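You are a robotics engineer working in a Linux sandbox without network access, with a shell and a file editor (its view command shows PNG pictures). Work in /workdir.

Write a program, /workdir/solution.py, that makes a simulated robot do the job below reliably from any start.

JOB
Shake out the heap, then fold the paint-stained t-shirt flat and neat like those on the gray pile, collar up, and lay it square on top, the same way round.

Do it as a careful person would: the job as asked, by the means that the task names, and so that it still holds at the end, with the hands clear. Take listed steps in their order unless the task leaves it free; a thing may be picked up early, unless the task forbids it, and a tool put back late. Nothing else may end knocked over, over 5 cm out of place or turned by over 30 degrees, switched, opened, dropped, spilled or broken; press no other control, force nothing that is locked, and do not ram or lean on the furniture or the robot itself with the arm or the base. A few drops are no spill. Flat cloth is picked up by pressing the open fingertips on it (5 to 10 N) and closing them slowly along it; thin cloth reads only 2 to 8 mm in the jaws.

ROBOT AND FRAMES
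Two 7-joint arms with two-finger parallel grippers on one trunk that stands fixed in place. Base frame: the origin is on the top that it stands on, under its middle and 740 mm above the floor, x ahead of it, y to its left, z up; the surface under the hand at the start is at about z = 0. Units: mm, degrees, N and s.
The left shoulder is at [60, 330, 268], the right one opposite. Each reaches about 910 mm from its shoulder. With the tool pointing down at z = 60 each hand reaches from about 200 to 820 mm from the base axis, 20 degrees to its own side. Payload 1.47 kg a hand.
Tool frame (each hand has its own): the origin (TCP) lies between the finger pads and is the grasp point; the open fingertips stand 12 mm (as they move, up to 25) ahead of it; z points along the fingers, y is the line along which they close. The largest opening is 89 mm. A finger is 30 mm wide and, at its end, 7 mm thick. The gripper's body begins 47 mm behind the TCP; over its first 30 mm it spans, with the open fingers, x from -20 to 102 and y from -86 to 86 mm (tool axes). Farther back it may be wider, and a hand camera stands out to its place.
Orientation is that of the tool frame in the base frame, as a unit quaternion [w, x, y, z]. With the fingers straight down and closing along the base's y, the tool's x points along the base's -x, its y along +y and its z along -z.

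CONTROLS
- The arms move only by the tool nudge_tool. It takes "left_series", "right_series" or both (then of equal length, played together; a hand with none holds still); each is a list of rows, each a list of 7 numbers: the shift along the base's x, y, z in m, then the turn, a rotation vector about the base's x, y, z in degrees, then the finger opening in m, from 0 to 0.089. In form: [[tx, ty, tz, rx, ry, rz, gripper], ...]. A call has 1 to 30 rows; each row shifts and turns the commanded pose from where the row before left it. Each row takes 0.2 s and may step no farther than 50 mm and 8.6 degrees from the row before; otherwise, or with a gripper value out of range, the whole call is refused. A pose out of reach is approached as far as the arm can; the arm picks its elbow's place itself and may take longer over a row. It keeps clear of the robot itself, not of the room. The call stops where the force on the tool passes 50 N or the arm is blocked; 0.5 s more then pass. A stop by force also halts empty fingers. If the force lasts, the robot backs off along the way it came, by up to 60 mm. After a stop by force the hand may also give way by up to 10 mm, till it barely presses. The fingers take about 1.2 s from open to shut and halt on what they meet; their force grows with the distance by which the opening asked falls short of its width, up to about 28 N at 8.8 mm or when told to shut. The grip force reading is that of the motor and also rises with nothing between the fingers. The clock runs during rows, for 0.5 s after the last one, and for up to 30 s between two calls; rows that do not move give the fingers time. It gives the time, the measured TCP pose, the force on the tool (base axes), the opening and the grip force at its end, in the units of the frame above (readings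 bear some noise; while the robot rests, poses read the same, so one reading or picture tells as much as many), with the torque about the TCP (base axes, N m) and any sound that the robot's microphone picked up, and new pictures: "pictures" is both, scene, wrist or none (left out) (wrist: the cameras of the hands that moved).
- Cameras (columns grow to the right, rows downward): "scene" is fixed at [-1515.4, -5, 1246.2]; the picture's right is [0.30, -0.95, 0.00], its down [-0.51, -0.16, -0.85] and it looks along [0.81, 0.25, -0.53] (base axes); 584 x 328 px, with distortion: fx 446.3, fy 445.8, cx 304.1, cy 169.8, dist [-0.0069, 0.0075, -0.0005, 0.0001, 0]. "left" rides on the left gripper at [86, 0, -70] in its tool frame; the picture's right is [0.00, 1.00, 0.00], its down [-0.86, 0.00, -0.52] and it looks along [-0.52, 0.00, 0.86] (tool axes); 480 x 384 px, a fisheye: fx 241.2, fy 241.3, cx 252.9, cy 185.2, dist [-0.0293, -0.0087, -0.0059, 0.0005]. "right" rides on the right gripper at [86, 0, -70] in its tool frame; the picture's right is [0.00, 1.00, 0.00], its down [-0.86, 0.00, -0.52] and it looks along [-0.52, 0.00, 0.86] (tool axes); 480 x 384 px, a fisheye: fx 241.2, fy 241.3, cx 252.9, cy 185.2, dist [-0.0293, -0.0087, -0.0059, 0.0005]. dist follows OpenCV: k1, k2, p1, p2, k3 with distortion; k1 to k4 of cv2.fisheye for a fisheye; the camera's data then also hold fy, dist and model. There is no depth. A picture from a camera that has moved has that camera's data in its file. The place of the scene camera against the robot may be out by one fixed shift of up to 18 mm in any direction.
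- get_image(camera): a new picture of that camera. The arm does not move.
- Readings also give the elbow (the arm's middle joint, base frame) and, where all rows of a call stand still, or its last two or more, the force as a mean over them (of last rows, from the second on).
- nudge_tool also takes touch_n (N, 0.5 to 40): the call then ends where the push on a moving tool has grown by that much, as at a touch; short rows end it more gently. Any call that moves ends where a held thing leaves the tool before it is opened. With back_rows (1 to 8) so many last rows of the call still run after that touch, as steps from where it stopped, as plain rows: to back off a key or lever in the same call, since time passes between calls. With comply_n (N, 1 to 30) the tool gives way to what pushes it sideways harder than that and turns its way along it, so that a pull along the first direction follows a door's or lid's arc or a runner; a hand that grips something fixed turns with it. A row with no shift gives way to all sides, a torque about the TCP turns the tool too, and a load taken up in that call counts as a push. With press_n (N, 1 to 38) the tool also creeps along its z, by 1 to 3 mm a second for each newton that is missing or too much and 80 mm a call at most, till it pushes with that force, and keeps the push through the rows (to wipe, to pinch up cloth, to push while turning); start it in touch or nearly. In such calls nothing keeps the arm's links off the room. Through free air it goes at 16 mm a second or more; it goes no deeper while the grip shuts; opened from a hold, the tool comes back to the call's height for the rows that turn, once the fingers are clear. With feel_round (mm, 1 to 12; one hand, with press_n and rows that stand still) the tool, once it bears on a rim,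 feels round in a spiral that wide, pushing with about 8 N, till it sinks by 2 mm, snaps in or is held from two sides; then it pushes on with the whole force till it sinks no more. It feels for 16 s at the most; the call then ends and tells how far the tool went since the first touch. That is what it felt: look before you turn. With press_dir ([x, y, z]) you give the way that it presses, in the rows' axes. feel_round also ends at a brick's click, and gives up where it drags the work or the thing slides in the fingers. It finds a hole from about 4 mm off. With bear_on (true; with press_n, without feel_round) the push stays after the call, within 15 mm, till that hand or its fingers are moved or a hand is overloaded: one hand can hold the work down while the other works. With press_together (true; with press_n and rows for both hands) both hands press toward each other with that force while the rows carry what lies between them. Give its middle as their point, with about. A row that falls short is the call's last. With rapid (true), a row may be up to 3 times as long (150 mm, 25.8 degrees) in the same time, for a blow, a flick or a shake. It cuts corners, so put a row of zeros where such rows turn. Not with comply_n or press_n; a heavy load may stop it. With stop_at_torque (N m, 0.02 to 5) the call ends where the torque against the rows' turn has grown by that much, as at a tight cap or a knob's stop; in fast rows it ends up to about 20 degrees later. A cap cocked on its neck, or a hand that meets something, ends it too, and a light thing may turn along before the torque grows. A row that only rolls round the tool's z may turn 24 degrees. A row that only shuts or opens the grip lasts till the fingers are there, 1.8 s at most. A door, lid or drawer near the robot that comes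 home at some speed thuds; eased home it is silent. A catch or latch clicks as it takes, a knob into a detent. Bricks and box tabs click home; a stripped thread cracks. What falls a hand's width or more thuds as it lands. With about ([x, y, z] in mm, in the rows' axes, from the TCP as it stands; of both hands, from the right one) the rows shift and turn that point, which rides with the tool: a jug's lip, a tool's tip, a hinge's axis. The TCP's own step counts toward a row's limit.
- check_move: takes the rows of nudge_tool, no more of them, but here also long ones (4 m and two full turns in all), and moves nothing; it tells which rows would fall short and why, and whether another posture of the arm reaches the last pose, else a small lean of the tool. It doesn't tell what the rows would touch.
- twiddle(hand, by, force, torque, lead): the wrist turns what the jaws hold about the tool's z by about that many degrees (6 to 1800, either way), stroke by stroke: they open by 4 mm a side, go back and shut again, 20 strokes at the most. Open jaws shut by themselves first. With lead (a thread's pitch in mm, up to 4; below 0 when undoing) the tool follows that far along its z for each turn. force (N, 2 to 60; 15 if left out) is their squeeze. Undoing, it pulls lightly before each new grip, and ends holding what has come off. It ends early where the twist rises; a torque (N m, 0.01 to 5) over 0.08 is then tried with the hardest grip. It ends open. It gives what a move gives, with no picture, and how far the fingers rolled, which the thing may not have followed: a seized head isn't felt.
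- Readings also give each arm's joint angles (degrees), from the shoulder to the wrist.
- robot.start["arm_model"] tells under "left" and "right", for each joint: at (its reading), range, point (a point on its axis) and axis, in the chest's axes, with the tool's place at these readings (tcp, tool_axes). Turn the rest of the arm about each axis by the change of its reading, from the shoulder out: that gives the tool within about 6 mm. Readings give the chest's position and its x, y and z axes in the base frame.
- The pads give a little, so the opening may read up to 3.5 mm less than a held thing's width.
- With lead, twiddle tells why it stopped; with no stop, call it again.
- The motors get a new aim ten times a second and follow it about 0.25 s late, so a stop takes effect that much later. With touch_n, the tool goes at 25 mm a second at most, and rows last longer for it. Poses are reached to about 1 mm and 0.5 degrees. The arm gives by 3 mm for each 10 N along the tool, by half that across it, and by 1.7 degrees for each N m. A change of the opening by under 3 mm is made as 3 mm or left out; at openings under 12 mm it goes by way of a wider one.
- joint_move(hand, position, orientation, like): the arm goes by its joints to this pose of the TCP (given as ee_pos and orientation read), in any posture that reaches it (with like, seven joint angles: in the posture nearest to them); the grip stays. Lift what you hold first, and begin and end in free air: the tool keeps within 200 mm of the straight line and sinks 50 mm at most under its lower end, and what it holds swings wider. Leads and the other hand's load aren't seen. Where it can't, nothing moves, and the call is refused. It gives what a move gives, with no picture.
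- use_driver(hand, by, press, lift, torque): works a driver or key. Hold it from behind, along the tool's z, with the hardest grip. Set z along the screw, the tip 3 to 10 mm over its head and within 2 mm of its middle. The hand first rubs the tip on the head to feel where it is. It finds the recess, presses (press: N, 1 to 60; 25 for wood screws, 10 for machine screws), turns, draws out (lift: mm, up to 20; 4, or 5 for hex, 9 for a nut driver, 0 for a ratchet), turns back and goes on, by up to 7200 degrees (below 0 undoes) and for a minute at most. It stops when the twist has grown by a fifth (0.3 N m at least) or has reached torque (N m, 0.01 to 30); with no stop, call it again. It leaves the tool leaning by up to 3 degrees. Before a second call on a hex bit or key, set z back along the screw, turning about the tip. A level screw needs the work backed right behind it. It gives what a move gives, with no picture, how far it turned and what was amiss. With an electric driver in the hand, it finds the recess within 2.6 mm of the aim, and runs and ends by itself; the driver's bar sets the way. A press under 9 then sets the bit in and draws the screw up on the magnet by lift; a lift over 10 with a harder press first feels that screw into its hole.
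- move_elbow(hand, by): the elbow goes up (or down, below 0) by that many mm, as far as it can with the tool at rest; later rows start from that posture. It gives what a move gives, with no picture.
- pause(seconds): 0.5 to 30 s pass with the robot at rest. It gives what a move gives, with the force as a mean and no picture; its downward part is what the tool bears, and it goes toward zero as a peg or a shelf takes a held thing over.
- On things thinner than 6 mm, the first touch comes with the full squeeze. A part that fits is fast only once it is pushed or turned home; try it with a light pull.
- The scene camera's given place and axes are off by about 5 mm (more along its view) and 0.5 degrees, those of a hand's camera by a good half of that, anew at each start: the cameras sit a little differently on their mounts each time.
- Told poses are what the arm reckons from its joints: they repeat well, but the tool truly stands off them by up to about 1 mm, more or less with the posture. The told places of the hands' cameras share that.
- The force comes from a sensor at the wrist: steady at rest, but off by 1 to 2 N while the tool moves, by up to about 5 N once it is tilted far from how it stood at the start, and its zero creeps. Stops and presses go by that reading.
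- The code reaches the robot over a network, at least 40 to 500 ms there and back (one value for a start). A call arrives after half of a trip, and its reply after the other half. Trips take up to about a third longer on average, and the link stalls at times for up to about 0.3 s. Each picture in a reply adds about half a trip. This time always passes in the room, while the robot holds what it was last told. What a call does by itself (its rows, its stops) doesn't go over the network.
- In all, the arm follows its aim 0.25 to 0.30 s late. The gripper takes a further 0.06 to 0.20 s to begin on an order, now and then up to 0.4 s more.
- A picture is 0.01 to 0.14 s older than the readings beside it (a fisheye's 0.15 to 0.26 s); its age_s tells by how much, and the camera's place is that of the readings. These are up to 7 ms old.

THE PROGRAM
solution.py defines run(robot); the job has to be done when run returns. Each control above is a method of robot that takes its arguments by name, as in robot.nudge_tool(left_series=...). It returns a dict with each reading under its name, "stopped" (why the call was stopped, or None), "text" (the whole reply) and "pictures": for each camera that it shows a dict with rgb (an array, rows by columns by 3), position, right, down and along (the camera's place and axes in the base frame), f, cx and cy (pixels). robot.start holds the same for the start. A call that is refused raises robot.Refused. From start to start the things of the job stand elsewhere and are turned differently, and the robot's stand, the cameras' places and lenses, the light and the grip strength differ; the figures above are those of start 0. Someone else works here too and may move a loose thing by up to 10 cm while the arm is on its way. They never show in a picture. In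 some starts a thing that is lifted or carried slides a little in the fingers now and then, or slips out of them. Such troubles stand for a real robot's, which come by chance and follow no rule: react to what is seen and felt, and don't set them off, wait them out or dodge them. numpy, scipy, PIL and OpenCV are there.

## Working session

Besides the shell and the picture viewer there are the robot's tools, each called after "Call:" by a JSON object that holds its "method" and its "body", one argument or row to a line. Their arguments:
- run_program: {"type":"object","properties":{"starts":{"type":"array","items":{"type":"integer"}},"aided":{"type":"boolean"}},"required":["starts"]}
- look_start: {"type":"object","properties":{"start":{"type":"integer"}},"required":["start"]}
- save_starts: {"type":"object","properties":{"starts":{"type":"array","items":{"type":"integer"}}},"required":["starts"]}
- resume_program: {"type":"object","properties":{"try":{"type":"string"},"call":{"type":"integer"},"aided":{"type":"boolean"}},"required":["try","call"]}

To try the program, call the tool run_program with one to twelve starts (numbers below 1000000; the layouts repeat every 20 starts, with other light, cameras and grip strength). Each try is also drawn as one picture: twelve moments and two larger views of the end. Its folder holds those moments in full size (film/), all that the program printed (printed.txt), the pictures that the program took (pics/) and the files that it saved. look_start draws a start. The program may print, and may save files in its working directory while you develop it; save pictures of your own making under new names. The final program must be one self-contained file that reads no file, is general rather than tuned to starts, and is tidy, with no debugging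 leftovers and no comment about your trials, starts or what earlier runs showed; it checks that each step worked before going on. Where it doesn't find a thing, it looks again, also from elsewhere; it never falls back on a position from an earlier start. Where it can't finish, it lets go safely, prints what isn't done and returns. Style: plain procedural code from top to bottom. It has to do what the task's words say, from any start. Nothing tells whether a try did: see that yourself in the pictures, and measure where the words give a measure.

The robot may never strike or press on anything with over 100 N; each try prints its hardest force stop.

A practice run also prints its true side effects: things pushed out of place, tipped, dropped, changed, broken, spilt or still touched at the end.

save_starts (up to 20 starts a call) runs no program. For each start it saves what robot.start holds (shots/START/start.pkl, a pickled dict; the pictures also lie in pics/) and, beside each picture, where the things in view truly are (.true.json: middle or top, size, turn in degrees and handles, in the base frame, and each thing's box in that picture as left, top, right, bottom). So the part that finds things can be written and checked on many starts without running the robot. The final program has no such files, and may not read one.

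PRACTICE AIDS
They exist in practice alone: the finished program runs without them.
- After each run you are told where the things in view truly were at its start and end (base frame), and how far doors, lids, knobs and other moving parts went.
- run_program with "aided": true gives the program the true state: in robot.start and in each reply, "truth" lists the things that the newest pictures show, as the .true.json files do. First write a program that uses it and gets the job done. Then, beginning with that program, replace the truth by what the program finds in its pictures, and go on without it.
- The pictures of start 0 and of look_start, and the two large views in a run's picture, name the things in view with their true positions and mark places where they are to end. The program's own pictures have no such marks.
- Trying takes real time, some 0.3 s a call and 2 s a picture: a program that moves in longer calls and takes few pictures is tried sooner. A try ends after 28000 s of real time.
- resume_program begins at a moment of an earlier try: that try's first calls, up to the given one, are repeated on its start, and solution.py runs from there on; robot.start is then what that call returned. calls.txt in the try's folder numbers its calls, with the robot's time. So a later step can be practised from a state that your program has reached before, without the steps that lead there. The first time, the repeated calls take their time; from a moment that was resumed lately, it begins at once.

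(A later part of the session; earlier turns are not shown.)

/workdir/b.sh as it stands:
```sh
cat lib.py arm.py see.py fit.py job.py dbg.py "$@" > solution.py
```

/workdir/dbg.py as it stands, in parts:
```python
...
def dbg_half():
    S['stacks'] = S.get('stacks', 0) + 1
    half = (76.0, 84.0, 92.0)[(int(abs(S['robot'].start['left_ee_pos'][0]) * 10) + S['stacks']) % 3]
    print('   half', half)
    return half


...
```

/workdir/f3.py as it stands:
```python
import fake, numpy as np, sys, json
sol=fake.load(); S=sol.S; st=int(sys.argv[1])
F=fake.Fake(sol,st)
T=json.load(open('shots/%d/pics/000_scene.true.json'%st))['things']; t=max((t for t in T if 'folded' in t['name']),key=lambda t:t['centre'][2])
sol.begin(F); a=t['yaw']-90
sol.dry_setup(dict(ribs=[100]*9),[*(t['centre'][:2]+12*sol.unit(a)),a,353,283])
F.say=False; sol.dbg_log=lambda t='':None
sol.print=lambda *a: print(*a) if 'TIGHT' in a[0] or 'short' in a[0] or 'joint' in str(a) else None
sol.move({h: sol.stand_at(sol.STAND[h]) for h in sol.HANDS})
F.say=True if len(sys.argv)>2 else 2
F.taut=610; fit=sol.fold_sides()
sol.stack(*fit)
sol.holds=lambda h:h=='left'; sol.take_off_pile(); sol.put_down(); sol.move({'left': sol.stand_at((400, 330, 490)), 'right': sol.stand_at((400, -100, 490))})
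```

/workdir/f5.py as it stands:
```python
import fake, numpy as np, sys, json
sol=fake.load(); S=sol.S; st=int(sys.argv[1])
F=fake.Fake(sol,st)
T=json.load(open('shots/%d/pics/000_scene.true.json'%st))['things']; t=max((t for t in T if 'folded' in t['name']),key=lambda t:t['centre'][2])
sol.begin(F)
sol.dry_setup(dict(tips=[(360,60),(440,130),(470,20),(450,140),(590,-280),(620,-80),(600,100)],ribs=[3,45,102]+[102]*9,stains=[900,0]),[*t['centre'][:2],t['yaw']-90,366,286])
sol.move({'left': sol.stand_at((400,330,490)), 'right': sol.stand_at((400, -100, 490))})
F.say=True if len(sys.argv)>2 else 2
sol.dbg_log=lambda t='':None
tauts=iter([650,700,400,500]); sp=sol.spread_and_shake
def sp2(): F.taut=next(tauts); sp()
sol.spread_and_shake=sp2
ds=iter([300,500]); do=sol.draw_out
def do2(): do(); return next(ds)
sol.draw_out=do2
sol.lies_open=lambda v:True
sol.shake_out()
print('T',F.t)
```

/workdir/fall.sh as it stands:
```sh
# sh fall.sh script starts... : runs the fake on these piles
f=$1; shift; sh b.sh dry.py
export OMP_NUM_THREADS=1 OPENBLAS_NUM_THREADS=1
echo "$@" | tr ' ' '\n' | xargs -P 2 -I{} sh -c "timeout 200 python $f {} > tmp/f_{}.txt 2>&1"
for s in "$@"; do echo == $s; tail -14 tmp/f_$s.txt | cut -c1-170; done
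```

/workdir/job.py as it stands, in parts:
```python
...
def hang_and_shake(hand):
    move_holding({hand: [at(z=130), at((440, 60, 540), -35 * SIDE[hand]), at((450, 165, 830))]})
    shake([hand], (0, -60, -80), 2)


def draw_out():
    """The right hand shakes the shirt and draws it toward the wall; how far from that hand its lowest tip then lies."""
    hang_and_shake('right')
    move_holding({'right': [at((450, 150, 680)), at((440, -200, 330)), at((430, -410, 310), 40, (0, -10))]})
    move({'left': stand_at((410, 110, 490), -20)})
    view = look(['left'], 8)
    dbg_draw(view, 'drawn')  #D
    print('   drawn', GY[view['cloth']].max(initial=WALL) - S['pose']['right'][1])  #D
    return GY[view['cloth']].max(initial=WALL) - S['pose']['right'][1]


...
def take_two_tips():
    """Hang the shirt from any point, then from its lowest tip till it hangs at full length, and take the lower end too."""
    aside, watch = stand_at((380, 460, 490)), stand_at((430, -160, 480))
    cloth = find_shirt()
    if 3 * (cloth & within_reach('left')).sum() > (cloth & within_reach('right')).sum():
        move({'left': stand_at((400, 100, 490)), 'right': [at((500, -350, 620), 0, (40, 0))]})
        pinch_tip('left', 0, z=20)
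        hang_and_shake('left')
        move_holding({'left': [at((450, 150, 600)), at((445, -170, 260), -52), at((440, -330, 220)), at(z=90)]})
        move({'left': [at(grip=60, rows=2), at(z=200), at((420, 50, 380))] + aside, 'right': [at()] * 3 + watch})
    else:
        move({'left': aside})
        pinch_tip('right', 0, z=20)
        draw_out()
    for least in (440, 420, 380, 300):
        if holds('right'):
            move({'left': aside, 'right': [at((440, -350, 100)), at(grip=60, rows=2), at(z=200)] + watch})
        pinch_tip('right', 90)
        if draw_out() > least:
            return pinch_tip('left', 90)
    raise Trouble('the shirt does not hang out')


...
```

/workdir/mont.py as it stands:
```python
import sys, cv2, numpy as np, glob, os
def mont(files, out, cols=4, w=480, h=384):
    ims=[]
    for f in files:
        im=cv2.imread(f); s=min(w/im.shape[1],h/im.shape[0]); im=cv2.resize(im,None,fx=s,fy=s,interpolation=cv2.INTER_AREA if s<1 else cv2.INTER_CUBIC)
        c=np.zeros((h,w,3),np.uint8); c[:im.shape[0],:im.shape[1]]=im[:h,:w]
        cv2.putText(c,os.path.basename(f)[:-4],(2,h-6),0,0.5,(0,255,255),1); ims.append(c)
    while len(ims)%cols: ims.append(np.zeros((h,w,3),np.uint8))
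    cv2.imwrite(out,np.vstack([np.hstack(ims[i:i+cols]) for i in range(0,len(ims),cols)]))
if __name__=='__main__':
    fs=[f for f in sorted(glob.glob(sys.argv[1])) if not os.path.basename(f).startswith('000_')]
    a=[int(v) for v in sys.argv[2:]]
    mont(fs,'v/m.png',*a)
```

```bash
cd /workdir && sed -i 's/at((450, 165, 830))/at((425, 150, 820))/; s/at((450, 150, 680))/at((440, 150, 680))/; s/at((450, 150, 600))/at((440, 150, 600))/' job.py && sh b.sh dry.py && export OMP_NUM_THREADS=1 && timeout 300 python f5.py 5 v 2>&1 | cut -c1-170 | grep -v "^gap" | grep -v "rows=[12] " | tail -42; sh fall.sh f5.py 2 10 13 19; sh fall.sh f3.py 2 10 15 7 3 19
```

```text
t=3.5 rows=14 l [398, 330, 502] miss=0 v=12 r [398, -100, 502] miss=0 v=14 (6, 6) arms=176 wall=52 mast=259 base=184 cramp=390 j7=35 
t=6.3 rows=5 l [398, 100, 502] miss=0 v=5 r [492, -350, 629] miss=0 v=7 (5, 5) arms=222 wall=18 mast=259 base=288 cramp=517 j7=142 
t=10.0 rows=15 l [334, 60, 25] miss=0 v=14 (5, 5) arms=317 wall=18 mast=224 base=194 cramp=309 j7=147 
t=16.4 rows=12 l [404, 161, 827] miss=0 v=16 (6, 5) arms=279 wall=18 mast=243 base=197 cramp=316 j7=164 
t=18.9 rows=9 l [404, 161, 827] miss=0 v=22 (7, 5) arms=345 wall=18 mast=259 base=370 cramp=506 j7=164 
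t=22.6 rows=15 l [434, -319, 111] miss=0 v=12 (3, 7) arms=170 wall=18 mast=215 base=228 cramp=529 j7=153 
t=26.7 rows=17 l [378, 460, 502] miss=0 v=11 r [428, -160, 492] miss=0 v=4 (3, 7) arms=189 wall=18 mast=213 base=223 cramp=488 j7=151 
t=30.6 rows=16 l [378, 460, 502] miss=0 v=0 r [428, -160, 492] miss=0 v=15 (5, 5) arms=438 wall=24 mast=259 base=197 cramp=318 j7=151 
t=34.5 rows=16 r [442, 104, 25] miss=0 v=11 (7, 3) arms=287 wall=56 mast=247 base=275 cramp=493 j7=154 
t=41.1 rows=13 r [408, 132, 819] miss=0 v=13 (5, 6) arms=265 wall=81 mast=247 base=275 cramp=508 j7=150 
t=43.6 rows=9 r [408, 132, 819] miss=0 v=29 (1, 5) arms=275 wall=51 mast=242 base=275 cramp=483 j7=151 
t=46.9 rows=13 r [430, -406, 335] miss=0 v=12 (5, 7) arms=246 wall=35 mast=242 base=275 cramp=428 j7=132 
t=48.8 rows=6 l [408, 111, 502] miss=0 v=7 (5, 1) arms=327 wall=35 mast=259 base=263 cramp=428 j7=132 
   drawn 666.0
t=52.5 rows=15 l [378, 460, 502] miss=0 v=7 r [428, -160, 492] miss=0 v=13 (5, 1) arms=393 wall=31 mast=254 base=199 cramp=320 j7=133 
t=56.2 rows=15 r [472, -6, 25] miss=0 v=11 (0, 5) arms=391 wall=63 mast=258 base=275 cramp=450 j7=158 
t=62.8 rows=13 r [408, 132, 819] miss=0 v=13 (1, 5) arms=275 wall=85 mast=238 base=275 cramp=455 j7=153 
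t=65.3 rows=9 r [408, 132, 819] miss=0 v=30 (1, 5) arms=275 wall=58 mast=232 base=275 cramp=486 j7=155 
t=68.6 rows=13 r [430, -406, 335] miss=0 v=13 (5, 7) arms=246 wall=50 mast=233 base=275 cramp=427 j7=130 
t=70.5 rows=6 l [408, 111, 502] miss=0 v=7 (5, 1) arms=323 wall=50 mast=254 base=263 cramp=427 j7=130 
   drawn 666.0
t=74.2 rows=15 l [452, 114, 25] miss=0 v=12 (5, 1) arms=335 wall=50 mast=254 base=257 cramp=372 j7=130 
t=81.4 rows=16 l [580, 234, 694] miss=0 v=12 r [580, -368, 694] miss=0 v=10 (3, 6) arms=425 wall=37 mast=254 base=254 cramp=371 j7=82 
t=86.6 rows=9 l [580, 297, 694] miss=0 v=27 r [580, -368, 694] miss=0 v=27 (1, 0) arms=524 wall=41 mast=253 base=356 cramp=489 j7=93 
t=89.7 rows=12 l [296, 295, 265] miss=0 v=16 r [326, -370, 265] miss=0 v=15 (1, 0) arms=505 wall=25 mast=213 base=108 cramp=257 j7=89 
   turn right 665
t=92.8 rows=12 l [301, 295, 175] miss=0 v=10 r [448, -110, 492] miss=0 v=16 (1, 5) arms=332 wall=60 mast=212 base=108 cramp=236 j7=90 
   swivel right 6 [ 2. 28.] joint j1 2 err 0.0
t=98.0 rows=15 r [572, -260, 25] miss=0 v=11 (1, 5) arms=360 wall=33 mast=253 base=109 cramp=238 j7=90 
t=104.6 rows=13 l [580, 259, 694] miss=0 v=16 r [580, -368, 694] miss=0 v=14 (3, 1) arms=473 wall=31 mast=252 base=109 cramp=238 j7=86 
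t=108.9 rows=9 l [580, 343, 694] miss=0 v=27 r [580, -368, 694] miss=0 v=27 (0, 0) arms=516 wall=46 mast=246 base=356 cramp=489 j7=96 
t=112.0 rows=12 l [297, 344, 265] miss=0 v=15 r [326, -370, 265] miss=0 v=15 (0, 0) arms=475 wall=23 mast=197 base=112 cramp=266 j7=96 
   turn left 714
t=115.5 rows=14 l [447, -18, 491] miss=0 v=14 r [329, -370, 175] miss=0 v=7 (5, 1) arms=274 wall=79 mast=198 base=101 cramp=233 j7=98 
t=119.2 rows=15 l [594, -80, 25] miss=0 v=11 (5, 6) arms=208 wall=79 mast=204 base=111 cramp=239 j7=127 
t=126.2 rows=15 l [580, 50, 691] miss=0 v=12 r [580, -368, 694] miss=0 v=13 (3, 6) arms=229 wall=39 mast=204 base=111 cramp=239 j7=62 
t=130.5 rows=9 l [581, 73, 691] miss=0 v=25 r [580, -368, 694] miss=0 v=27 (7, 6) arms=353 wall=49 mast=242 base=356 cramp=490 j7=70 
t=135.0 rows=19 l [218, 41, 342] miss=0 v=11 r [335, -365, 249] miss=0 v=13 (3, 1) arms=264 wall=20 mast=177 base=128 cramp=260 j7=44 
t=138.5 rows=14 l [359, 68, 40] miss=0 v=6 r [341, -364, 40] miss=0 v=8 (3, 1) arms=263 wall=18 mast=152 base=111 cramp=235 j7=45 
t=142.0 rows=14 l [428, 130, 492] miss=0 v=11 r [428, -270, 492] miss=0 v=12 (5, 5) arms=215 wall=16 mast=213 base=197 cramp=343 j7=89 
T 142.0
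== 2
t=3.5 rows=14 l [398, 330, 502] miss=0 v=11 r [398, -100, 502] miss=0 v=14 (6, 6) arms=147 wall=71 mast=249 base=201 cramp=419 j7=39 
   drawn 634.0
   drawn 634.0
   turn right 665
   swivel right 10 [-13.  31.] joint j1 4 err 0.0
   turn left 714
T 142.0
== 10
t=3.5 rows=14 l [398, 330, 502] miss=0 v=12 r [398, -100, 502] miss=0 v=14 (6, 6) arms=168 wall=43 mast=259 base=192 cramp=417 j7=48 
   swivel right -7 [ 3. 36.] joint j1 0 err 0.0
   drawn 666.0
   drawn 666.0
   turn right 665
   swivel right 10 [-14.  31.] joint j1 3 err 0.0
   turn left 714
T 143.5
== 13
t=3.5 rows=14 l [398, 330, 502] miss=0 v=13 r [398, -100, 502] miss=0 v=14 (6, 6) arms=199 wall=41 mast=259 base=208 cramp=407 j7=30 
   swivel right -8 [ 0. 37.] joint j1 -1 err 0.0
   drawn 634.0
   drawn 634.0
   turn right 665
   swivel right 10 [-15.  30.] joint j1 3 err 0.0
   turn left 714
T 143.5
== 19
t=3.5 rows=14 l [398, 330, 502] miss=0 v=12 r [398, -100, 502] miss=0 v=14 (5, 5) arms=139 wall=56 mast=259 base=203 cramp=424 j7=48 
   drawn 634.0
   drawn 634.0
   turn right 665
   swivel right 7 [ 1. 32.] joint j1 4 err 0.0
   turn left 714
T 142.0
== 2
t=27.2 rows=16 l [428, 130, 492] miss=0 v=11 r [428, -270, 492] miss=0 v=14 (5, 5) arms=215 wall=6 mast=135 base=103 cramp=235 j7=75   <<<<
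   swivel right 6 [ 8. 22.] joint j1 -7 err 0.0
   short 0.0
t=68.6 rows=13 l [489, 11, 449] miss=0 v=9 r [376, -110, 450] miss=0 v=9 (4, 6) arms=-6 wall=50 mast=217 base=154 cramp=272 j7=93   <<<<
t=72.5 rows=16 l [222, 392, 443] miss=0 v=6 r [241, 218, 442] miss=0 v=4 (4, 6) arms=10 wall=67 mast=197 base=144 cramp=444 j7=62   <<<<
== 10
   swivel right -5 [ 8. 27.] joint j1 -7 err 0.0
   swivel right 5 [10. 27.] joint j1 -8 err 0.0
   swivel left 30 [  7. 183.] joint j1 6 err 0.0
t=66.2 rows=16 l [511, -103, 21] miss=0 v=12 r [360, -114, 21] miss=0 v=12 (7, 6) arms=-1 wall=38 mast=250 base=178 cramp=293 j7=115   <<<<
t=67.3 rows=2 l [511, -103, 21] miss=0 v=0 r [360, -114, 21] miss=0 v=0 (4, 6) arms=2 wall=92 mast=251 base=179 cramp=294 j7=115   <<<<
t=68.4 rows=2 l [511, -103, 21] miss=0 v=0 r [360, -114, 21] miss=0 v=0 (4, 6) arms=2 wall=92 mast=251 base=179 cramp=294 j7=115   <<<<
t=69.5 rows=2 l [511, -103, 21] miss=0 v=0 r [360, -114, 21] miss=0 v=0 (4, 6) arms=2 wall=92 mast=251 base=179 cramp=294 j7=115   <<<<
   short 72.0
t=72.8 rows=13 l [485, 36, 450] miss=0 v=8 r [382, -73, 450] miss=0 v=9 (4, 6) arms=-16 wall=56 mast=246 base=179 cramp=296 j7=92   <<<<
t=76.7 rows=16 l [239, 506, 443] miss=0 v=7 r [276, 344, 437] miss=0 v=6 (4, 6) arms=-8 wall=83 mast=199 base=167 cramp=456 j7=73   <<<<
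== 15
   swivel right -6 [ 7. 29.] joint j1 -2 err 0.0
   swivel right 7 [ 4. 27.] joint j1 -7 err 0.0
   short 22.0
== 7
   swivel right -17 [ 6. 39.] joint j1 1 err 0.0
   swivel right 14 [-21.  27.] joint j1 -7 err 0.0
   swivel right 5 [10. 27.] joint j1 -7 err 0.0
   short 24.0
t=71.0 rows=13 l [491, 37, 450] miss=0 v=7 r [376, -85, 450] miss=0 v=9 (4, 6) arms=-3 wall=53 mast=237 base=168 cramp=286 j7=97   <<<<
== 3
   swivel right -6 [ 4. 26.] joint j1 -7 err 0.0
   swivel right 3 [ 7. 23.] joint j1 -5 err 0.0
   short 16.0
== 19
   swivel right -6 [ 9. 29.] joint j1 0 err 0.0
t=28.7 rows=16 l [428, 130, 492] miss=0 v=12 r [428, -270, 492] miss=0 v=14 (5, 5) arms=215 wall=6 mast=135 base=103 cramp=235 j7=74   <<<<
   swivel right 7 [ 7. 23.] joint j1 -5 err 0.0
   swivel left 29 [  2. 170.] joint j1 0 err 0.0
t=65.4 rows=16 l [511, -135, 21] miss=0 v=12 r [360, -146, 21] miss=0 v=13 (7, 6) arms=-1 wall=37 mast=250 base=160 cramp=276 j7=111   <<<<
t=66.5 rows=2 l [511, -135, 21] miss=0 v=0 r [360, -146, 21] miss=0 v=0 (4, 6) arms=2 wall=81 mast=250 base=161 cramp=276 j7=111   <<<<
t=67.6 rows=2 l [511, -135, 21] miss=0 v=0 r [360, -146, 21] miss=0 v=0 (4, 6) arms=2 wall=81 mast=250 base=161 cramp=276 j7=111   <<<<
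t=68.7 rows=2 l [511, -135, 21] miss=0 v=0 r [360, -146, 21] miss=0 v=0 (4, 6) arms=2 wall=81 mast=250 base=161 cramp=276 j7=111   <<<<
   short 0.0
t=72.0 rows=13 l [485, 6, 449] miss=0 v=7 r [382, -105, 450] miss=0 v=9 (4, 6) arms=-14 wall=48 mast=249 base=161 cramp=279 j7=91   <<<<
t=75.9 rows=16 l [214, 413, 443] miss=0 v=6 r [234, 253, 441] miss=0 v=4 (4, 6) arms=1 wall=69 mast=190 base=146 cramp=439 j7=82   <<<<
```

```bash
cd /workdir && sed -i 's/(76.0, 84.0, 92.0)/(78.0, 85.0, 92.0)/; s/^WALL_CAP = .*/WALL_CAP = 1600/' dbg.py && sh b.sh && python -c "import solution" && python -m pyflakes solution.py 2>&1 | head
```

```text
python3.13: No module named pyflakes
```

Call:
{"method": "run_program", "body": {
  "starts": [40,42,44,46,50,53,56,59],
  "aided": true
}}

```text
start 40: the program ran to its end; ended at 106 s after 37 calls; force stops 0; side effects: sh tee is still touched; picture: runs/024_start40/film.png
truly, at the start (base frame, mm): paint-stained t-shirt middle [230.0, 40.0, 40.0], its own corners (two of the hem, then the upper outer ends) [[167.0, -87.0, 2.0], [223.0, 41.0, 1.0], [291.0, -59.0, 2.0], [146.0, -16.0, 1.0]], the middle of its top edge [267.0, 177.0, 2.0], 13% lying open; folded gray t-shirt middle [423.0, 487.0, 38.0], turned 80.0 degrees; folded gray t-shirt middle [427.0, 489.0, 19.0], turned 79.0 degrees; shirt board middle [422.0, 490.0, 5.0], turned 80.0 degrees
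truly, at the end (base frame, mm): paint-stained t-shirt middle [440.0, 165.0, 474.0], its own corners (two of the hem, then the upper outer ends) [[425.0, 150.0, 822.0], [443.0, 143.0, 834.0], [564.0, 173.0, 278.0], [367.0, 184.0, 293.0]], the middle of its top edge [421.0, 151.0, 152.0], 7% lying open
open 0.25 top 123.0 down
   nearly #35 t=100.2 wall=1500 | l [380, 460, 490] w=88.8 ff=0 F=[0.0, -0.4, -0.1] | r [456, -28, 0] w=17.6 ff=6 F=[0.3, -3.9, 14.9]
   shut #36 t=102.3 wall=1544 | l [380, 460, 490] w=88.8 ff=0 F=[0.0, -0.5, 0.0] | r [456, -28, 0] w=8.8 ff=21 F=[-0.2, -1.1, 13.3]
TIME CAP

start 42: the program ran to its end; ended at 94 s after 45 calls; force stops 0; side effects: sh tee is still touched; picture: runs/024_start42/film.png
truly, at the start (base frame, mm): paint-stained t-shirt middle [230.0, 40.0, 40.0], its own corners (two of the hem, then the upper outer ends) [[118.0, 126.0, 2.0], [232.0, 47.0, 1.0], [121.0, -1.0, 2.0], [191.0, 134.0, 1.0]], the middle of its top edge [357.0, -23.0, 2.0], 13% lying open; folded gray t-shirt middle [413.0, 336.0, 38.0], turned 98.0 degrees; folded gray t-shirt middle [415.0, 340.0, 19.0], turned 97.0 degrees; shirt board middle [411.0, 339.0, 5.0], turned 98.0 degrees
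truly, at the end (base frame, mm): paint-stained t-shirt middle [593.0, -92.0, 409.0], its own corners (two of the hem, then the upper outer ends) [[600.0, -358.0, 696.0], [554.0, -411.0, 240.0], [576.0, 17.0, 28.0], [599.0, 138.0, 680.0]], the middle of its top edge [609.0, 164.0, 357.0], 9% lying open
 -0.3]
gap 411 pull -0.1 #43 t=92.0 wall=1576 | l [600, 41, 680] w=4.0 ff=28 F=[0.0, 0.2, -0.7] | r [600, -370, 680] w=3.5 ff=28 F=[-0.2, 0.3, -0.7]
gap 455 pull 0.1 #44 t=93.0 wall=1590 | l [600, 85, 680] w=4.0 ff=28 F=[-0.6, 0.2, -0.6] | r [600, -370, 680] w=3.5 ff=28 F=[-0.3, 0.5, -0.8]
TIME CAP

start 44: the program ran to its end; ended at 89 s after 39 calls; force stops 0; side effects: sh tee is still touched; picture: runs/024_start44/film.png
truly, at the start (base frame, mm): paint-stained t-shirt middle [230.0, 40.0, 40.0], its own corners (two of the hem, then the upper outer ends) [[104.0, 105.0, 2.0], [231.0, 47.0, 1.0], [129.0, -19.0, 2.0], [175.0, 125.0, 1.0]], the middle of its top edge [366.0, 0.0, 2.0], 13% lying open; folded gray t-shirt middle [444.0, 421.0, 38.0], turned 87.0 degrees; folded gray t-shirt middle [447.0, 423.0, 19.0], turned 85.0 degrees; shirt board middle [442.0, 424.0, 5.0], turned 86.0 degrees
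truly, at the end (base frame, mm): paint-stained t-shirt middle [353.0, -49.0, 23.0], its own corners (two of the hem, then the upper outer ends) [[346.0, -358.0, 145.0], [301.0, -127.0, 1.0], [403.0, 264.0, 12.0], [574.0, -161.0, 12.0]], the middle of its top edge [428.0, 175.0, 2.0], 37% lying open
 open 0.38 top 172.0 down
   nearly #37 t=82.0 wall=1461 | l [556, -148, 0] w=14.8 ff=0 F=[-0.1, -0.3, 3.3] | r [330, -370, 150] w=4.7 ff=28 F=[0.2, 0.5, -0.3]
   shut #38 t=87.9 wall=1589 | l [556, -148, 0] w=4.7 ff=6 F=[-0.5, -0.3, 3.0] | r [330, -370, 150] w=4.7 ff=28 F=[0.2, 0.6, -0.5]
TIME CAP

start 46: the program ran to its end; ended at 85 s after 38 calls; force stops 0; side effects: sh tee is still touched; picture: runs/024_start46/film.png
truly, at the start (base frame, mm): paint-stained t-shirt middle [230.0, 40.0, 40.0], its own corners (two of the hem, then the upper outer ends) [[268.0, -96.0, 2.0], [224.0, 36.0, 1.0], [342.0, 7.0, 2.0], [205.0, -58.0, 1.0]], the middle of its top edge [167.0, 167.0, 2.0], 13% lying open; folded gray t-shirt middle [428.0, 471.0, 38.0], turned 97.0 degrees; folded gray t-shirt middle [431.0, 474.0, 19.0], turned 96.0 degrees; shirt board middle [426.0, 474.0, 5.0], turned 96.0 degrees
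truly, at the end (base frame, mm): paint-stained t-shirt middle [370.0, -40.0, 27.0], its own corners (two of the hem, then the upper outer ends) [[543.0, -273.0, 5.0], [568.0, 145.0, 2.0], [297.0, 215.0, 157.0], [343.0, -353.0, 16.0]], the middle of its top edge [334.0, -13.0, 7.0], 47% lying open; folded gray t-shirt middle [428.0, 471.0, 38.0], turned 97.0 degrees; folded gray t-shirt middle [431.0, 474.0, 19.0], turned 96.0 degrees; shirt board middle [426.0, 474.0, 5.0], turned 96.0 degrees
n 0.45 top 264.0 up
   truth #35 [[545, -271, 2], [564, 148, 2], [297, 215, 248], [338, -363, 252], [345, -57, 136]] open 0.45 top 264.0 up
   ribs 179 316
   turn right 607
   truth #37 [[541, -272, 3], [564, 148, 2], [297, 215, 157], [343, -353, 16], [334, -13, 7]] open 0.48 top 174.0 up
TIME CAP

start 50: the program ran to its end; ended at 93 s after 43 calls; force stops 0; side effects: sh tee is still touched; picture: runs/024_start50/film.png
truly, at the start (base frame, mm): paint-stained t-shirt middle [230.0, 40.0, 40.0], its own corners (two of the hem, then the upper outer ends) [[94.0, 0.0, 2.0], [226.0, 46.0, 1.0], [198.0, -72.0, 2.0], [131.0, 64.0, 1.0]], the middle of its top edge [356.0, 105.0, 2.0], 13% lying open
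truly, at the end (base frame, mm): paint-stained t-shirt middle [353.0, -23.0, 19.0], its own corners (two of the hem, then the upper outer ends) [[329.0, -369.0, 163.0], [343.0, -99.0, 1.0], [320.0, 312.0, 16.0], [603.0, -139.0, 7.0]], the middle of its top edge [449.0, 199.0, 2.0], 44% lying open
 w=3.9 ff=28 F=[0.1, 0.3, 0.1]
   shut #41 t=90.5 wall=1573 | l [596, -134, 1] w=4.8 ff=4 F=[-0.1, -0.7, 2.3] | r [330, -370, 150] w=3.9 ff=28 F=[0.0, 0.3, 0.1]
   shut #42 t=91.6 wall=1591 | l [596, -134, 1] w=4.8 ff=5 F=[-0.3, -0.7, 2.2] | r [330, -370, 150] w=3.9 ff=28 F=[0.0, 0.3, 0.1]
TIME CAP

start 53: the program ran to its end; ended at 92 s after 36 calls; force stops 0; side effects: sh tee is still touched; picture: runs/024_start53/film.png
truly, at the start (base frame, mm): paint-stained t-shirt middle [230.0, 40.0, 40.0], its own corners (two of the hem, then the upper outer ends) [[365.0, -1.0, 2.0], [230.0, 33.0, 1.0], [318.0, 116.0, 2.0], [299.0, -34.0, 1.0]], the middle of its top edge [89.0, 55.0, 2.0], 13% lying open; folded gray t-shirt middle [440.0, 365.0, 38.0], turned 104.0 degrees; folded gray t-shirt middle [442.0, 369.0, 19.0], turned 103.0 degrees; shirt board middle [438.0, 368.0, 5.0], turned 104.0 degrees
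truly, at the end (base frame, mm): paint-stained t-shirt middle [403.0, -276.0, 27.0], its own corners (two of the hem, then the upper outer ends) [[409.0, -294.0, 45.0], [358.0, -366.0, 48.0], [377.0, -116.0, 1.0], [529.0, -182.0, 4.0]], the middle of its top edge [393.0, -63.0, 3.0], 20% lying open; folded gray t-shirt middle [440.0, 365.0, 38.0], turned 104.0 degrees; shirt board middle [438.0, 368.0, 5.0], turned 104.0 degrees; folded gray t-shirt middle [442.0, 369.0, 19.0], turned 103.0 degrees
] open 0.19 top 342.0 down
   drawn 374.0
   truth #34 [[408, -294, 45], [358, -367, 48], [379, -119, 1], [529, -182, 3], [378, -49, 2]] open 0.2 top 99.0 down
   nearly #35 t=90.0 wall=1557 | l [380, 460, 490] w=88.9 ff=0 F=[-0.1, 0.0, 0.1] | r [406, -54, 0] w=15.6 ff=2 F=[1.3, -1.9, 8.6]
TIME CAP

start 56: the program ran to its end; ended at 87 s after 33 calls; force stops 0; side effects: sh tee is still touched; picture: runs/024_start56/film.png
truly, at the start (base frame, mm): paint-stained t-shirt middle [230.0, 40.0, 40.0], its own corners (two of the hem, then the upper outer ends) [[265.0, 177.0, 2.0], [237.0, 41.0, 1.0], [150.0, 125.0, 2.0], [301.0, 112.0, 1.0]], the middle of its top edge [222.0, -101.0, 2.0], 13% lying open; folded gray t-shirt middle [421.0, 404.0, 38.0], turned 92.0 degrees; folded gray t-shirt middle [424.0, 408.0, 19.0], turned 91.0 degrees; shirt board middle [419.0, 408.0, 5.0], turned 91.0 degrees
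truly, at the end (base frame, mm): paint-stained t-shirt middle [435.0, 167.0, 422.0], its own corners (two of the hem, then the upper outer ends) [[512.0, 179.0, 281.0], [443.0, 137.0, 50.0], [527.0, 177.0, 159.0], [426.0, 152.0, 822.0]], the middle of its top edge [442.0, 231.0, 506.0], 7% lying open
 55]] open 0.16 top 135.0 up
   nearly #30 t=79.2 wall=1471 | l [380, 460, 490] w=88.9 ff=0 F=[0.2, 0.1, 0.0] | r [490, -226, 0] w=16.8 ff=1 F=[-0.6, -1.4, 10.5]
   shut #31 t=80.9 wall=1499 | l [380, 460, 490] w=88.9 ff=0 F=[0.1, 0.0, 0.0] | r [490, -226, 0] w=6.2 ff=20 F=[1.1, -1.8, 9.4]
TIME CAP

start 59: the program ran to its end; ended at 86 s after 38 calls; force stops 0; side effects: sh tee is still touched; picture: runs/024_start59/film.png
truly, at the start (base frame, mm): paint-stained t-shirt middle [230.0, 40.0, 40.0], its own corners (two of the hem, then the upper outer ends) [[103.0, -22.0, 2.0], [225.0, 45.0, 1.0], [217.0, -76.0, 2.0], [129.0, 47.0, 1.0]], the middle of its top edge [343.0, 125.0, 2.0], 13% lying open; folded gray t-shirt middle [405.0, 369.0, 38.0], turned 99.0 degrees; folded gray t-shirt middle [407.0, 372.0, 19.0], turned 98.0 degrees; shirt board middle [403.0, 372.0, 5.0], turned 98.0 degrees
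truly, at the end (base frame, mm): paint-stained t-shirt middle [339.0, -35.0, 25.0], its own corners (two of the hem, then the upper outer ends) [[344.0, -360.0, 170.0], [342.0, -104.0, 2.0], [253.0, 284.0, 71.0], [584.0, -136.0, 5.0]], the middle of its top edge [436.0, 196.0, 2.0], 42% lying open
open 0.12 top 701.0 down
   truth #34 [[341, -360, 261], [341, -82, 2], [298, 363, 240], [593, -135, 2], [449, 206, 2]] open 0.4 top 263.0 up
   ribs 42 59
   turn left 743
   truth #37 [[344, -360, 170], [342, -103, 2], [254, 285, 71], [594, -135, 1], [436, 196, 2]] open 0.43 top 170.0 up
TIME CAP
```

```bash
cd /workdir; for s in 40 42 44 46 50 53 56 59; do echo "=== $s"; grep -v "^gap" runs/024_start$s/out.txt | sed 's/ wall=[0-9]*//; s/ F=\[[^]]*\]//g' | cut -c1-150; grep "^gap" runs/024_start$s/out.txt | tail -1 | cut -c1-30; done
```

```text
=== 40
   truth #0 [[167, -87, 2], [223, 41, 1], [291, -59, 2], [146, -16, 1], [267, 177, 2]] open 0.13 top 131.0 down
pile [441. 484.  -9. 354. 281.]
   swivel right -7 [ 3. 36.] joint j1 0 err 1.0
   nearly #10 t=18.7 | l [332, 20, 0] w=21.2 ff=15 | r [500, -350, 620] w=88.8 ff=0
   shut #11 t=20.2 | l [332, 20, 0] w=21.2 ff=15 | r [500, -350, 620] w=88.8 ff=0
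   truth #16 [[332, 200, 2], [475, -25, 6], [478, -393, 3], [471, 158, 1], [373, -153, 2]] open 0.27 top 88.0 down
   nearly #17 t=43.5 | l [380, 460, 490] w=88.8 ff=0 | r [346, 186, 0] w=14.8 ff=0
   shut #18 t=45.9 | l [380, 460, 490] w=88.8 ff=0 | r [346, 186, 0] w=4.4 ff=21
   truth #23 [[440, -399, 316], [348, -222, 47], [407, -95, 1], [493, -132, 31], [366, 12, 22]] open 0.2 top 335.0 down
   drawn 422.0
   truth #25 [[412, -325, 44], [348, -223, 48], [407, -95, 1], [492, -133, 31], [366, 11, 22]] open 0.21 top 90.0 down
   nearly #26 t=72.5 | l [380, 460, 490] w=88.8 ff=0 | r [438, 4, 0] w=15.2 ff=2
   shut #27 t=74.6 | l [380, 460, 490] w=88.8 ff=0 | r [438, 4, 0] w=3.6 ff=21
   truth #32 [[451, -27, 12], [493, -28, 34], [426, -349, 45], [359, -304, 10], [376, -429, 287]] open 0.23 top 331.0 down
   drawn 396.0
   truth #34 [[451, -27, 13], [492, -31, 36], [424, -358, 25], [359, -304, 6], [373, -353, 88]] open 0.25 top 123.0 down
   nearly #35 t=100.2 | l [380, 460, 490] w=88.8 ff=0 | r [456, -28, 0] w=17.6 ff=6
   shut #36 t=102.3 | l [380, 460, 490] w=88.8 ff=0 | r [456, -28, 0] w=8.8 ff=21
TIME CAP
=== 42
   truth #0 [[118, 126, 2], [232, 47, 1], [121, -1, 2], [191, 134, 1], [357, -23, 2]] open 0.13 top 131.0 down
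pile [420. 338.   7. 351. 280.]
   nearly #9 t=12.2 | l [338, -8, 0] w=17.6 ff=5 | r [500, -350, 620] w=88.8 ff=0
   shut #10 t=13.6 | l [338, -8, 0] w=9.6 ff=25 | r [500, -350, 620] w=88.8 ff=0
   truth #15 [[384, 92, 8], [487, 60, 2], [504, -184, 2], [339, -129, 28], [456, -418, 1]] open 0.25 top 75.0 down
   nearly #16 t=34.2 | l [380, 460, 490] w=88.3 ff=0 | r [386, 78, 0] w=14.4 ff=2
   shut #17 t=36.3 | l [380, 460, 490] w=88.3 ff=0 | r [386, 78, 0] w=4.0 ff=28
   truth #22 [[442, -397, 320], [290, -265, 12], [326, 138, 10], [381, -147, 6], [481, 28, 4]] open 0.33 top 330.0 down
   drawn 552.0
   nearly #24 t=53.0 | l [338, 120, 0] w=15.2 ff=0 | r [430, -410, 310] w=3.5 ff=28
   shut #25 t=58.8 | l [338, 120, 0] w=4.5 ff=7 | r [430, -410, 310] w=3.5 ff=28
   shut #26 t=59.8 | l [338, 120, 0] w=4.5 ff=7 | r [430, -410, 310] w=3.5 ff=28
   shut #27 t=60.8 | l [338, 120, 0] w=4.5 ff=7 | r [430, -410, 310] w=3.5 ff=27
   truth #34 [[599, -358, 697], [577, -69, 384], [586, 329, 682], [601, -105, 237], [615, 232, 391]] open 0.11 top 697.0 down
   truth #36 [[341, -360, 254], [334, -77, 2], [294, 330, 254], [576, -114, 6], [458, 208, 50]] open 0.37 top 263.0 up
   ribs 42 44
   turn left 721
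   truth #39 [[343, -361, 162], [333, -93, 1], [305, 326, 67], [578, -114, 5], [441, 199, 25]] open 0.38 top 167.0 up
   nearly #40 t=84.8 | l [556, -108, 0] w=15.2 ff=1 | r [330, -370, 150] w=3.5 ff=27
   shut #41 t=86.6 | l [556, -108, 0] w=4.0 ff=28 | r [330, -370, 150] w=3.5 ff=28
TIME CAP
gap 455 pull 0.1 #44 t=93.0 wa
=== 44
   truth #0 [[104, 105, 2], [231, 47, 1], [129, -19, 2], [175, 125, 1], [366, 0, 2]] open 0.13 top 131.0 down
pile [445. 420.  -2. 356. 282.]
   nearly #9 t=12.9 | l [346, 4, 0] w=17.9 ff=4 | r [500, -350, 620] w=88.9 ff=0
   shut #10 t=15.1 | l [346, 4, 0] w=9.8 ff=28 | r [500, -350, 620] w=88.9 ff=0
   truth #15 [[357, 110, 2], [446, 56, 2], [512, -210, 20], [392, -98, 42], [480, -338, 67]] open 0.21 top 122.0 down
   nearly #16 t=35.4 | l [380, 460, 490] w=88.9 ff=0 | r [384, 86, 0] w=15.6 ff=1
   shut #17 t=37.5 | l [380, 460, 490] w=88.9 ff=0 | r [384, 86, 0] w=4.7 ff=28
   truth #22 [[445, -396, 303], [470, -250, 45], [543, 50, 1], [283, -110, 17], [435, -3, 34]] open 0.26 top 332.0 down
   drawn 464.0
   nearly #24 t=55.8 | l [542, 34, 0] w=15.6 ff=0 | r [430, -410, 310] w=4.7 ff=28
   shut #25 t=57.7 | l [542, 34, 0] w=4.7 ff=28 | r [430, -410, 310] w=4.7 ff=28
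   truth #31 [[613, -357, 688], [567, -97, 405], [587, 295, 689], [583, -144, 210], [605, 192, 368]] open 0.11 top 704.0 down
   truth #33 [[347, -358, 237], [302, -112, 2], [298, 294, 254], [580, -155, 2], [431, 187, 3]] open 0.36 top 266.0 down
   ribs 43 169
   turn left 675
   truth #36 [[346, -358, 145], [299, -125, 1], [403, 265, 12], [580, -155, 2], [426, 178, 3]] open 0.38 top 172.0 down
   nearly #37 t=82.0 | l [556, -148, 0] w=14.8 ff=0 | r [330, -370, 150] w=4.7 ff=28
   shut #38 t=87.9 | l [556, -148, 0] w=4.7 ff=6 | r [330, -370, 150] w=4.7 ff=28
TIME CAP
gap 675 pull 2.3 #29 t=65.7 wa
=== 46
   truth #0 [[268, -96, 2], [224, 36, 1], [342, 7, 2], [205, -58, 1], [167, 167, 2]] open 0.13 top 131.0 down
pile [435. 469.   7. 349. 281.]
   nearly #9 t=13.1 | l [332, 42, 0] w=17.9 ff=6 | r [500, -350, 620] w=88.9 ff=0
   shut #10 t=14.7 | l [332, 42, 0] w=11.3 ff=28 | r [500, -350, 620] w=88.9 ff=0
   truth #15 [[448, -172, 3], [444, -333, 6], [464, -395, 9], [381, 154, 2], [433, -151, 2]] open 0.26 top 90.0 up
   nearly #16 t=35.7 | l [380, 460, 490] w=88.5 ff=0 | r [386, 142, 0] w=15.2 ff=0
   shut #17 t=37.8 | l [380, 460, 490] w=88.5 ff=0 | r [386, 142, 0] w=3.9 ff=29
   truth #22 [[383, -142, 3], [363, -72, 2], [377, 28, 11], [440, -399, 319], [454, -284, 27]] open 0.25 top 337.0 down
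   drawn 450.0
   nearly #24 t=55.1 | l [400, 18, 0] w=14.8 ff=1 | r [430, -410, 310] w=3.9 ff=28
   shut #25 t=61.1 | l [400, 18, 0] w=5.5 ff=6 | r [430, -410, 310] w=3.9 ff=28
   shut #26 t=62.2 | l [400, 18, 0] w=5.5 ff=6 | r [430, -410, 310] w=3.9 ff=28
   shut #27 t=63.4 | l [400, 18, 0] w=5.5 ff=6 | r [430, -410, 310] w=3.9 ff=28
   truth #32 [[601, -265, 168], [612, 170, 188], [590, 217, 686], [597, -361, 694], [631, -55, 587]] open 0.11 top 700.0 up
   truth #34 [[544, -271, 2], [564, 148, 2], [296, 216, 248], [338, -363, 253], [333, -57, 134]] open 0.45 top 264.0 up
   truth #35 [[545, -271, 2], [564, 148, 2], [297, 215, 248], [338, -363, 252], [345, -57, 136]] open 0.45 top 264.0 up
   ribs 179 316
   turn right 607
   truth #37 [[541, -272, 3], [564, 148, 2], [297, 215, 157], [343, -353, 16], [334, -13, 7]] open 0.48 top 174.0 up
TIME CAP
gap 607 pull 1.8 #30 t=70.2 wa
=== 50
   truth #0 [[94, 0, 2], [226, 46, 1], [198, -72, 2], [131, 64, 1], [356, 105, 2]] open 0.13 top 131.0 down
pile [436. 514.  16. 351. 283.]
   swivel right -8 [-1. 36.] joint j1 0 err 1.0
   nearly #10 t=13.5 | l [344, 72, 0] w=20.0 ff=10 | r [500, -350, 620] w=88.8 ff=0
   shut #11 t=15.2 | l [344, 72, 0] w=8.7 ff=28 | r [500, -350, 620] w=88.8 ff=0
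   truth #16 [[425, 75, 13], [445, 24, 2], [503, -219, 17], [439, -123, 30], [437, -416, 42]] open 0.23 top 88.0 down
   nearly #17 t=34.2 | l [380, 460, 490] w=88.8 ff=0 | r [436, 66, 0] w=14.7 ff=1
   shut #18 t=36.2 | l [380, 460, 490] w=88.8 ff=0 | r [436, 66, 0] w=3.9 ff=28
   truth #23 [[430, -406, 323], [281, -255, 2], [475, 109, 1], [465, -61, 49], [499, -2, 2]] open 0.26 top 328.0 down
   drawn 530.0
   nearly #25 t=53.2 | l [484, 104, 0] w=15.2 ff=1 | r [430, -410, 310] w=3.9 ff=28
   shut #26 t=59.0 | l [484, 104, 0] w=5.5 ff=4 | r [430, -410, 310] w=3.9 ff=28
   shut #27 t=60.1 | l [484, 104, 0] w=5.5 ff=5 | r [430, -410, 310] w=3.9 ff=28
   shut #28 t=61.2 | l [484, 104, 0] w=5.5 ff=5 | r [430, -410, 310] w=3.9 ff=28
   truth #34 [[589, -368, 685], [558, -80, 364], [599, 347, 675], [603, -161, 201], [594, 191, 340]] open 0.13 top 694.0 down
   truth #36 [[327, -369, 253], [343, -88, 3], [297, 347, 239], [612, -132, 1], [450, 206, 2]] open 0.42 top 261.0 up
   ribs 45 114
   turn left 725
   truth #39 [[329, -369, 163], [342, -97, 2], [320, 312, 16], [612, -132, 1], [447, 203, 2]] open 0.45 top 170.0 up
   nearly #40 t=84.7 | l [596, -134, 2] w=14.7 ff=1 | r [330, -370, 150] w=3.9 ff=28
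   shut #41 t=90.5 | l [596, -134, 1] w=4.8 ff=4 | r [330, -370, 150] w=3.9 ff=28
   shut #42 t=91.6 | l [596, -134, 1] w=4.8 ff=5 | r [330, -370, 150] w=3.9 ff=28
TIME CAP
gap 725 pull 1.0 #32 t=68.8 wa
=== 53
   truth #0 [[365, -1, 2], [230, 33, 1], [318, 116, 2], [299, -34, 1], [89, 55, 2]] open 0.13 top 131.0 down
pile [449. 364.  13. 354. 290.]
   swivel right -9 [-7. 35.] joint j1 1 err 0.0
   nearly #10 t=16.3 | l [352, 16, 0] w=14.8 ff=2 | r [500, -350, 620] w=88.9 ff=0
   shut #11 t=18.6 | l [352, 16, 0] w=4.3 ff=27 | r [500, -350, 620] w=88.9 ff=0
   truth #16 [[457, -388, 3], [516, 6, 18], [337, 140, 1], [498, 94, 47], [362, 79, 8]] open 0.24 top 98.0 up
   nearly #17 t=39.6 | l [380, 460, 490] w=88.9 ff=0 | r [424, 162, 0] w=17.6 ff=7
   shut #18 t=41.5 | l [380, 460, 490] w=88.9 ff=0 | r [424, 162, 0] w=8.6 ff=28
   truth #23 [[363, -77, 11], [420, -229, 4], [348, -398, 203], [527, -263, 22], [382, -390, 157]] open 0.2 top 338.0 down
   drawn 340.0
   truth #25 [[364, -78, 13], [420, -229, 4], [354, -359, 15], [526, -263, 22], [375, -415, 25]] open 0.21 top 109.0 down
   nearly #26 t=66.3 | l [380, 460, 490] w=88.9 ff=0 | r [398, -94, 0] w=17.2 ff=8
   shut #27 t=68.0 | l [380, 460, 490] w=88.9 ff=0 | r [398, -94, 0] w=9.4 ff=28
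   truth #32 [[425, -406, 307], [359, -340, 66], [379, -119, 1], [529, -182, 4], [378, -49, 2]] open 0.19 top 342.0 down
   drawn 374.0
   truth #34 [[408, -294, 45], [358, -367, 48], [379, -119, 1], [529, -182, 3], [378, -49, 2]] open 0.2 top 99.0 down
   nearly #35 t=90.0 | l [380, 460, 490] w=88.9 ff=0 | r [406, -54, 0] w=15.6 ff=2
TIME CAP
=== 56
   truth #0 [[265, 177, 2], [237, 41, 1], [150, 125, 2], [301, 112, 1], [222, -101, 2]] open 0.13 top 131.0 down
pile [430. 411.   2. 357. 281.]
   swivel right -7 [ 1. 34.] joint j1 2 err 0.0
   nearly #10 t=13.0 | l [326, 58, 0] w=32.4 ff=20 | r [500, -350, 620] w=88.9 ff=0
   shut #11 t=14.0 | l [326, 58, 0] w=32.4 ff=20 | r [500, -350, 620] w=88.9 ff=0
   nearly #14 t=23.1 | l [322, 68, -1] w=18.3 ff=8 | r [500, -350, 620] w=88.9 ff=0
   shut #15 t=24.8 | l [322, 68, -1] w=8.6 ff=28 | r [500, -350, 620] w=88.9 ff=0
   truth #20 [[422, -106, 19], [338, -275, 2], [443, -174, 1], [491, -247, 52], [477, -185, 27]] open 0.14 top 118.0 up
   nearly #21 t=44.2 | l [380, 460, 490] w=88.9 ff=0 | r [418, -114, 0] w=15.2 ff=1
   shut #22 t=50.1 | l [380, 460, 490] w=88.9 ff=0 | r [418, -114, 0] w=3.5 ff=10
   truth #27 [[435, -405, 314], [418, -250, 4], [427, -381, 141], [490, -226, 1], [444, -467, 139]] open 0.14 top 341.0 up
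   drawn 200.0
   truth #29 [[437, -334, 83], [418, -264, 5], [393, -394, 62], [490, -226, 1], [423, -493, 55]] open 0.16 top 135.0 up
   nearly #30 t=79.2 | l [380, 460, 490] w=88.9 ff=0 | r [490, -226, 0] w=16.8 ff=1
   shut #31 t=80.9 | l [380, 460, 490] w=88.9 ff=0 | r [490, -226, 0] w=6.2 ff=20
TIME CAP
=== 59
   truth #0 [[103, -22, 2], [225, 45, 1], [217, -76, 2], [129, 47, 1], [343, 125, 2]] open 0.13 top 132.0 down
pile [413. 373.   7. 354. 289.]
   nearly #9 t=14.2 | l [336, 90, 0] w=18.0 ff=5 | r [500, -350, 620] w=88.7 ff=0
   shut #10 t=16.0 | l [336, 90, 0] w=12.7 ff=21 | r [500, -350, 620] w=88.7 ff=0
   truth #15 [[407, 78, 15], [444, 21, 9], [488, -217, 3], [443, -127, 34], [476, -315, 27]] open 0.19 top 124.0 down
   nearly #16 t=35.7 | l [380, 460, 490] w=88.3 ff=0 | r [408, 58, 0] w=15.2 ff=1
   shut #17 t=38.0 | l [380, 460, 490] w=88.3 ff=0 | r [408, 58, 0] w=4.0 ff=23
   truth #22 [[444, -395, 328], [437, -185, 44], [441, 113, 5], [537, -86, 33], [432, 8, 6]] open 0.29 top 330.0 down
   drawn 530.0
   nearly #24 t=55.6 | l [454, 102, 0] w=15.2 ff=1 | r [430, -410, 310] w=4.0 ff=23
   shut #25 t=57.9 | l [454, 102, 0] w=3.7 ff=23 | r [430, -410, 310] w=4.0 ff=22
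   truth #32 [[594, -357, 701], [579, -70, 366], [599, 362, 677], [593, -149, 207], [583, 198, 347]] open 0.12 top 701.0 down
   truth #34 [[341, -360, 261], [341, -82, 2], [298, 363, 240], [593, -135, 2], [449, 206, 2]] open 0.4 top 263.0 up
   ribs 42 59
   turn left 743
   truth #37 [[344, -360, 170], [342, -103, 2], [254, 285, 71], [594, -135, 1], [436, 196, 2]] open 0.43 top 170.0 up
TIME CAP
gap 743 pull 1.7 #30 t=65.9 wa
```

```bash
cd /workdir && python mont.py 'runs/024_start56/d*.png' 2 650 320 && cp v/m.png v/a.png && python mont.py 'runs/024_start53/d*.png' 2 650 320 && cp v/m.png v/b.png && python mont.py 'runs/024_start40/d*.png' 2 650 320 && cp v/m.png v/c.png; ls runs/024_start56 runs/024_start56/film
```

```text
runs/024_start56:
calls.txt
d009_tip.png
d013_tip.png
d020_tip.png
d027_drawn.png
d029_tip.png
film
film.png
log.jsonl
out.txt
pics
printed.txt
solution.py

runs/024_start56/film:
00_0s.png
01_5s.png
02_13s.png
03_23s.png
04_30s.png
05_40s.png
06_50s.png
07_56s.png
08_61s.png
09_79s.png
10_84s.png
11_87s.png
```

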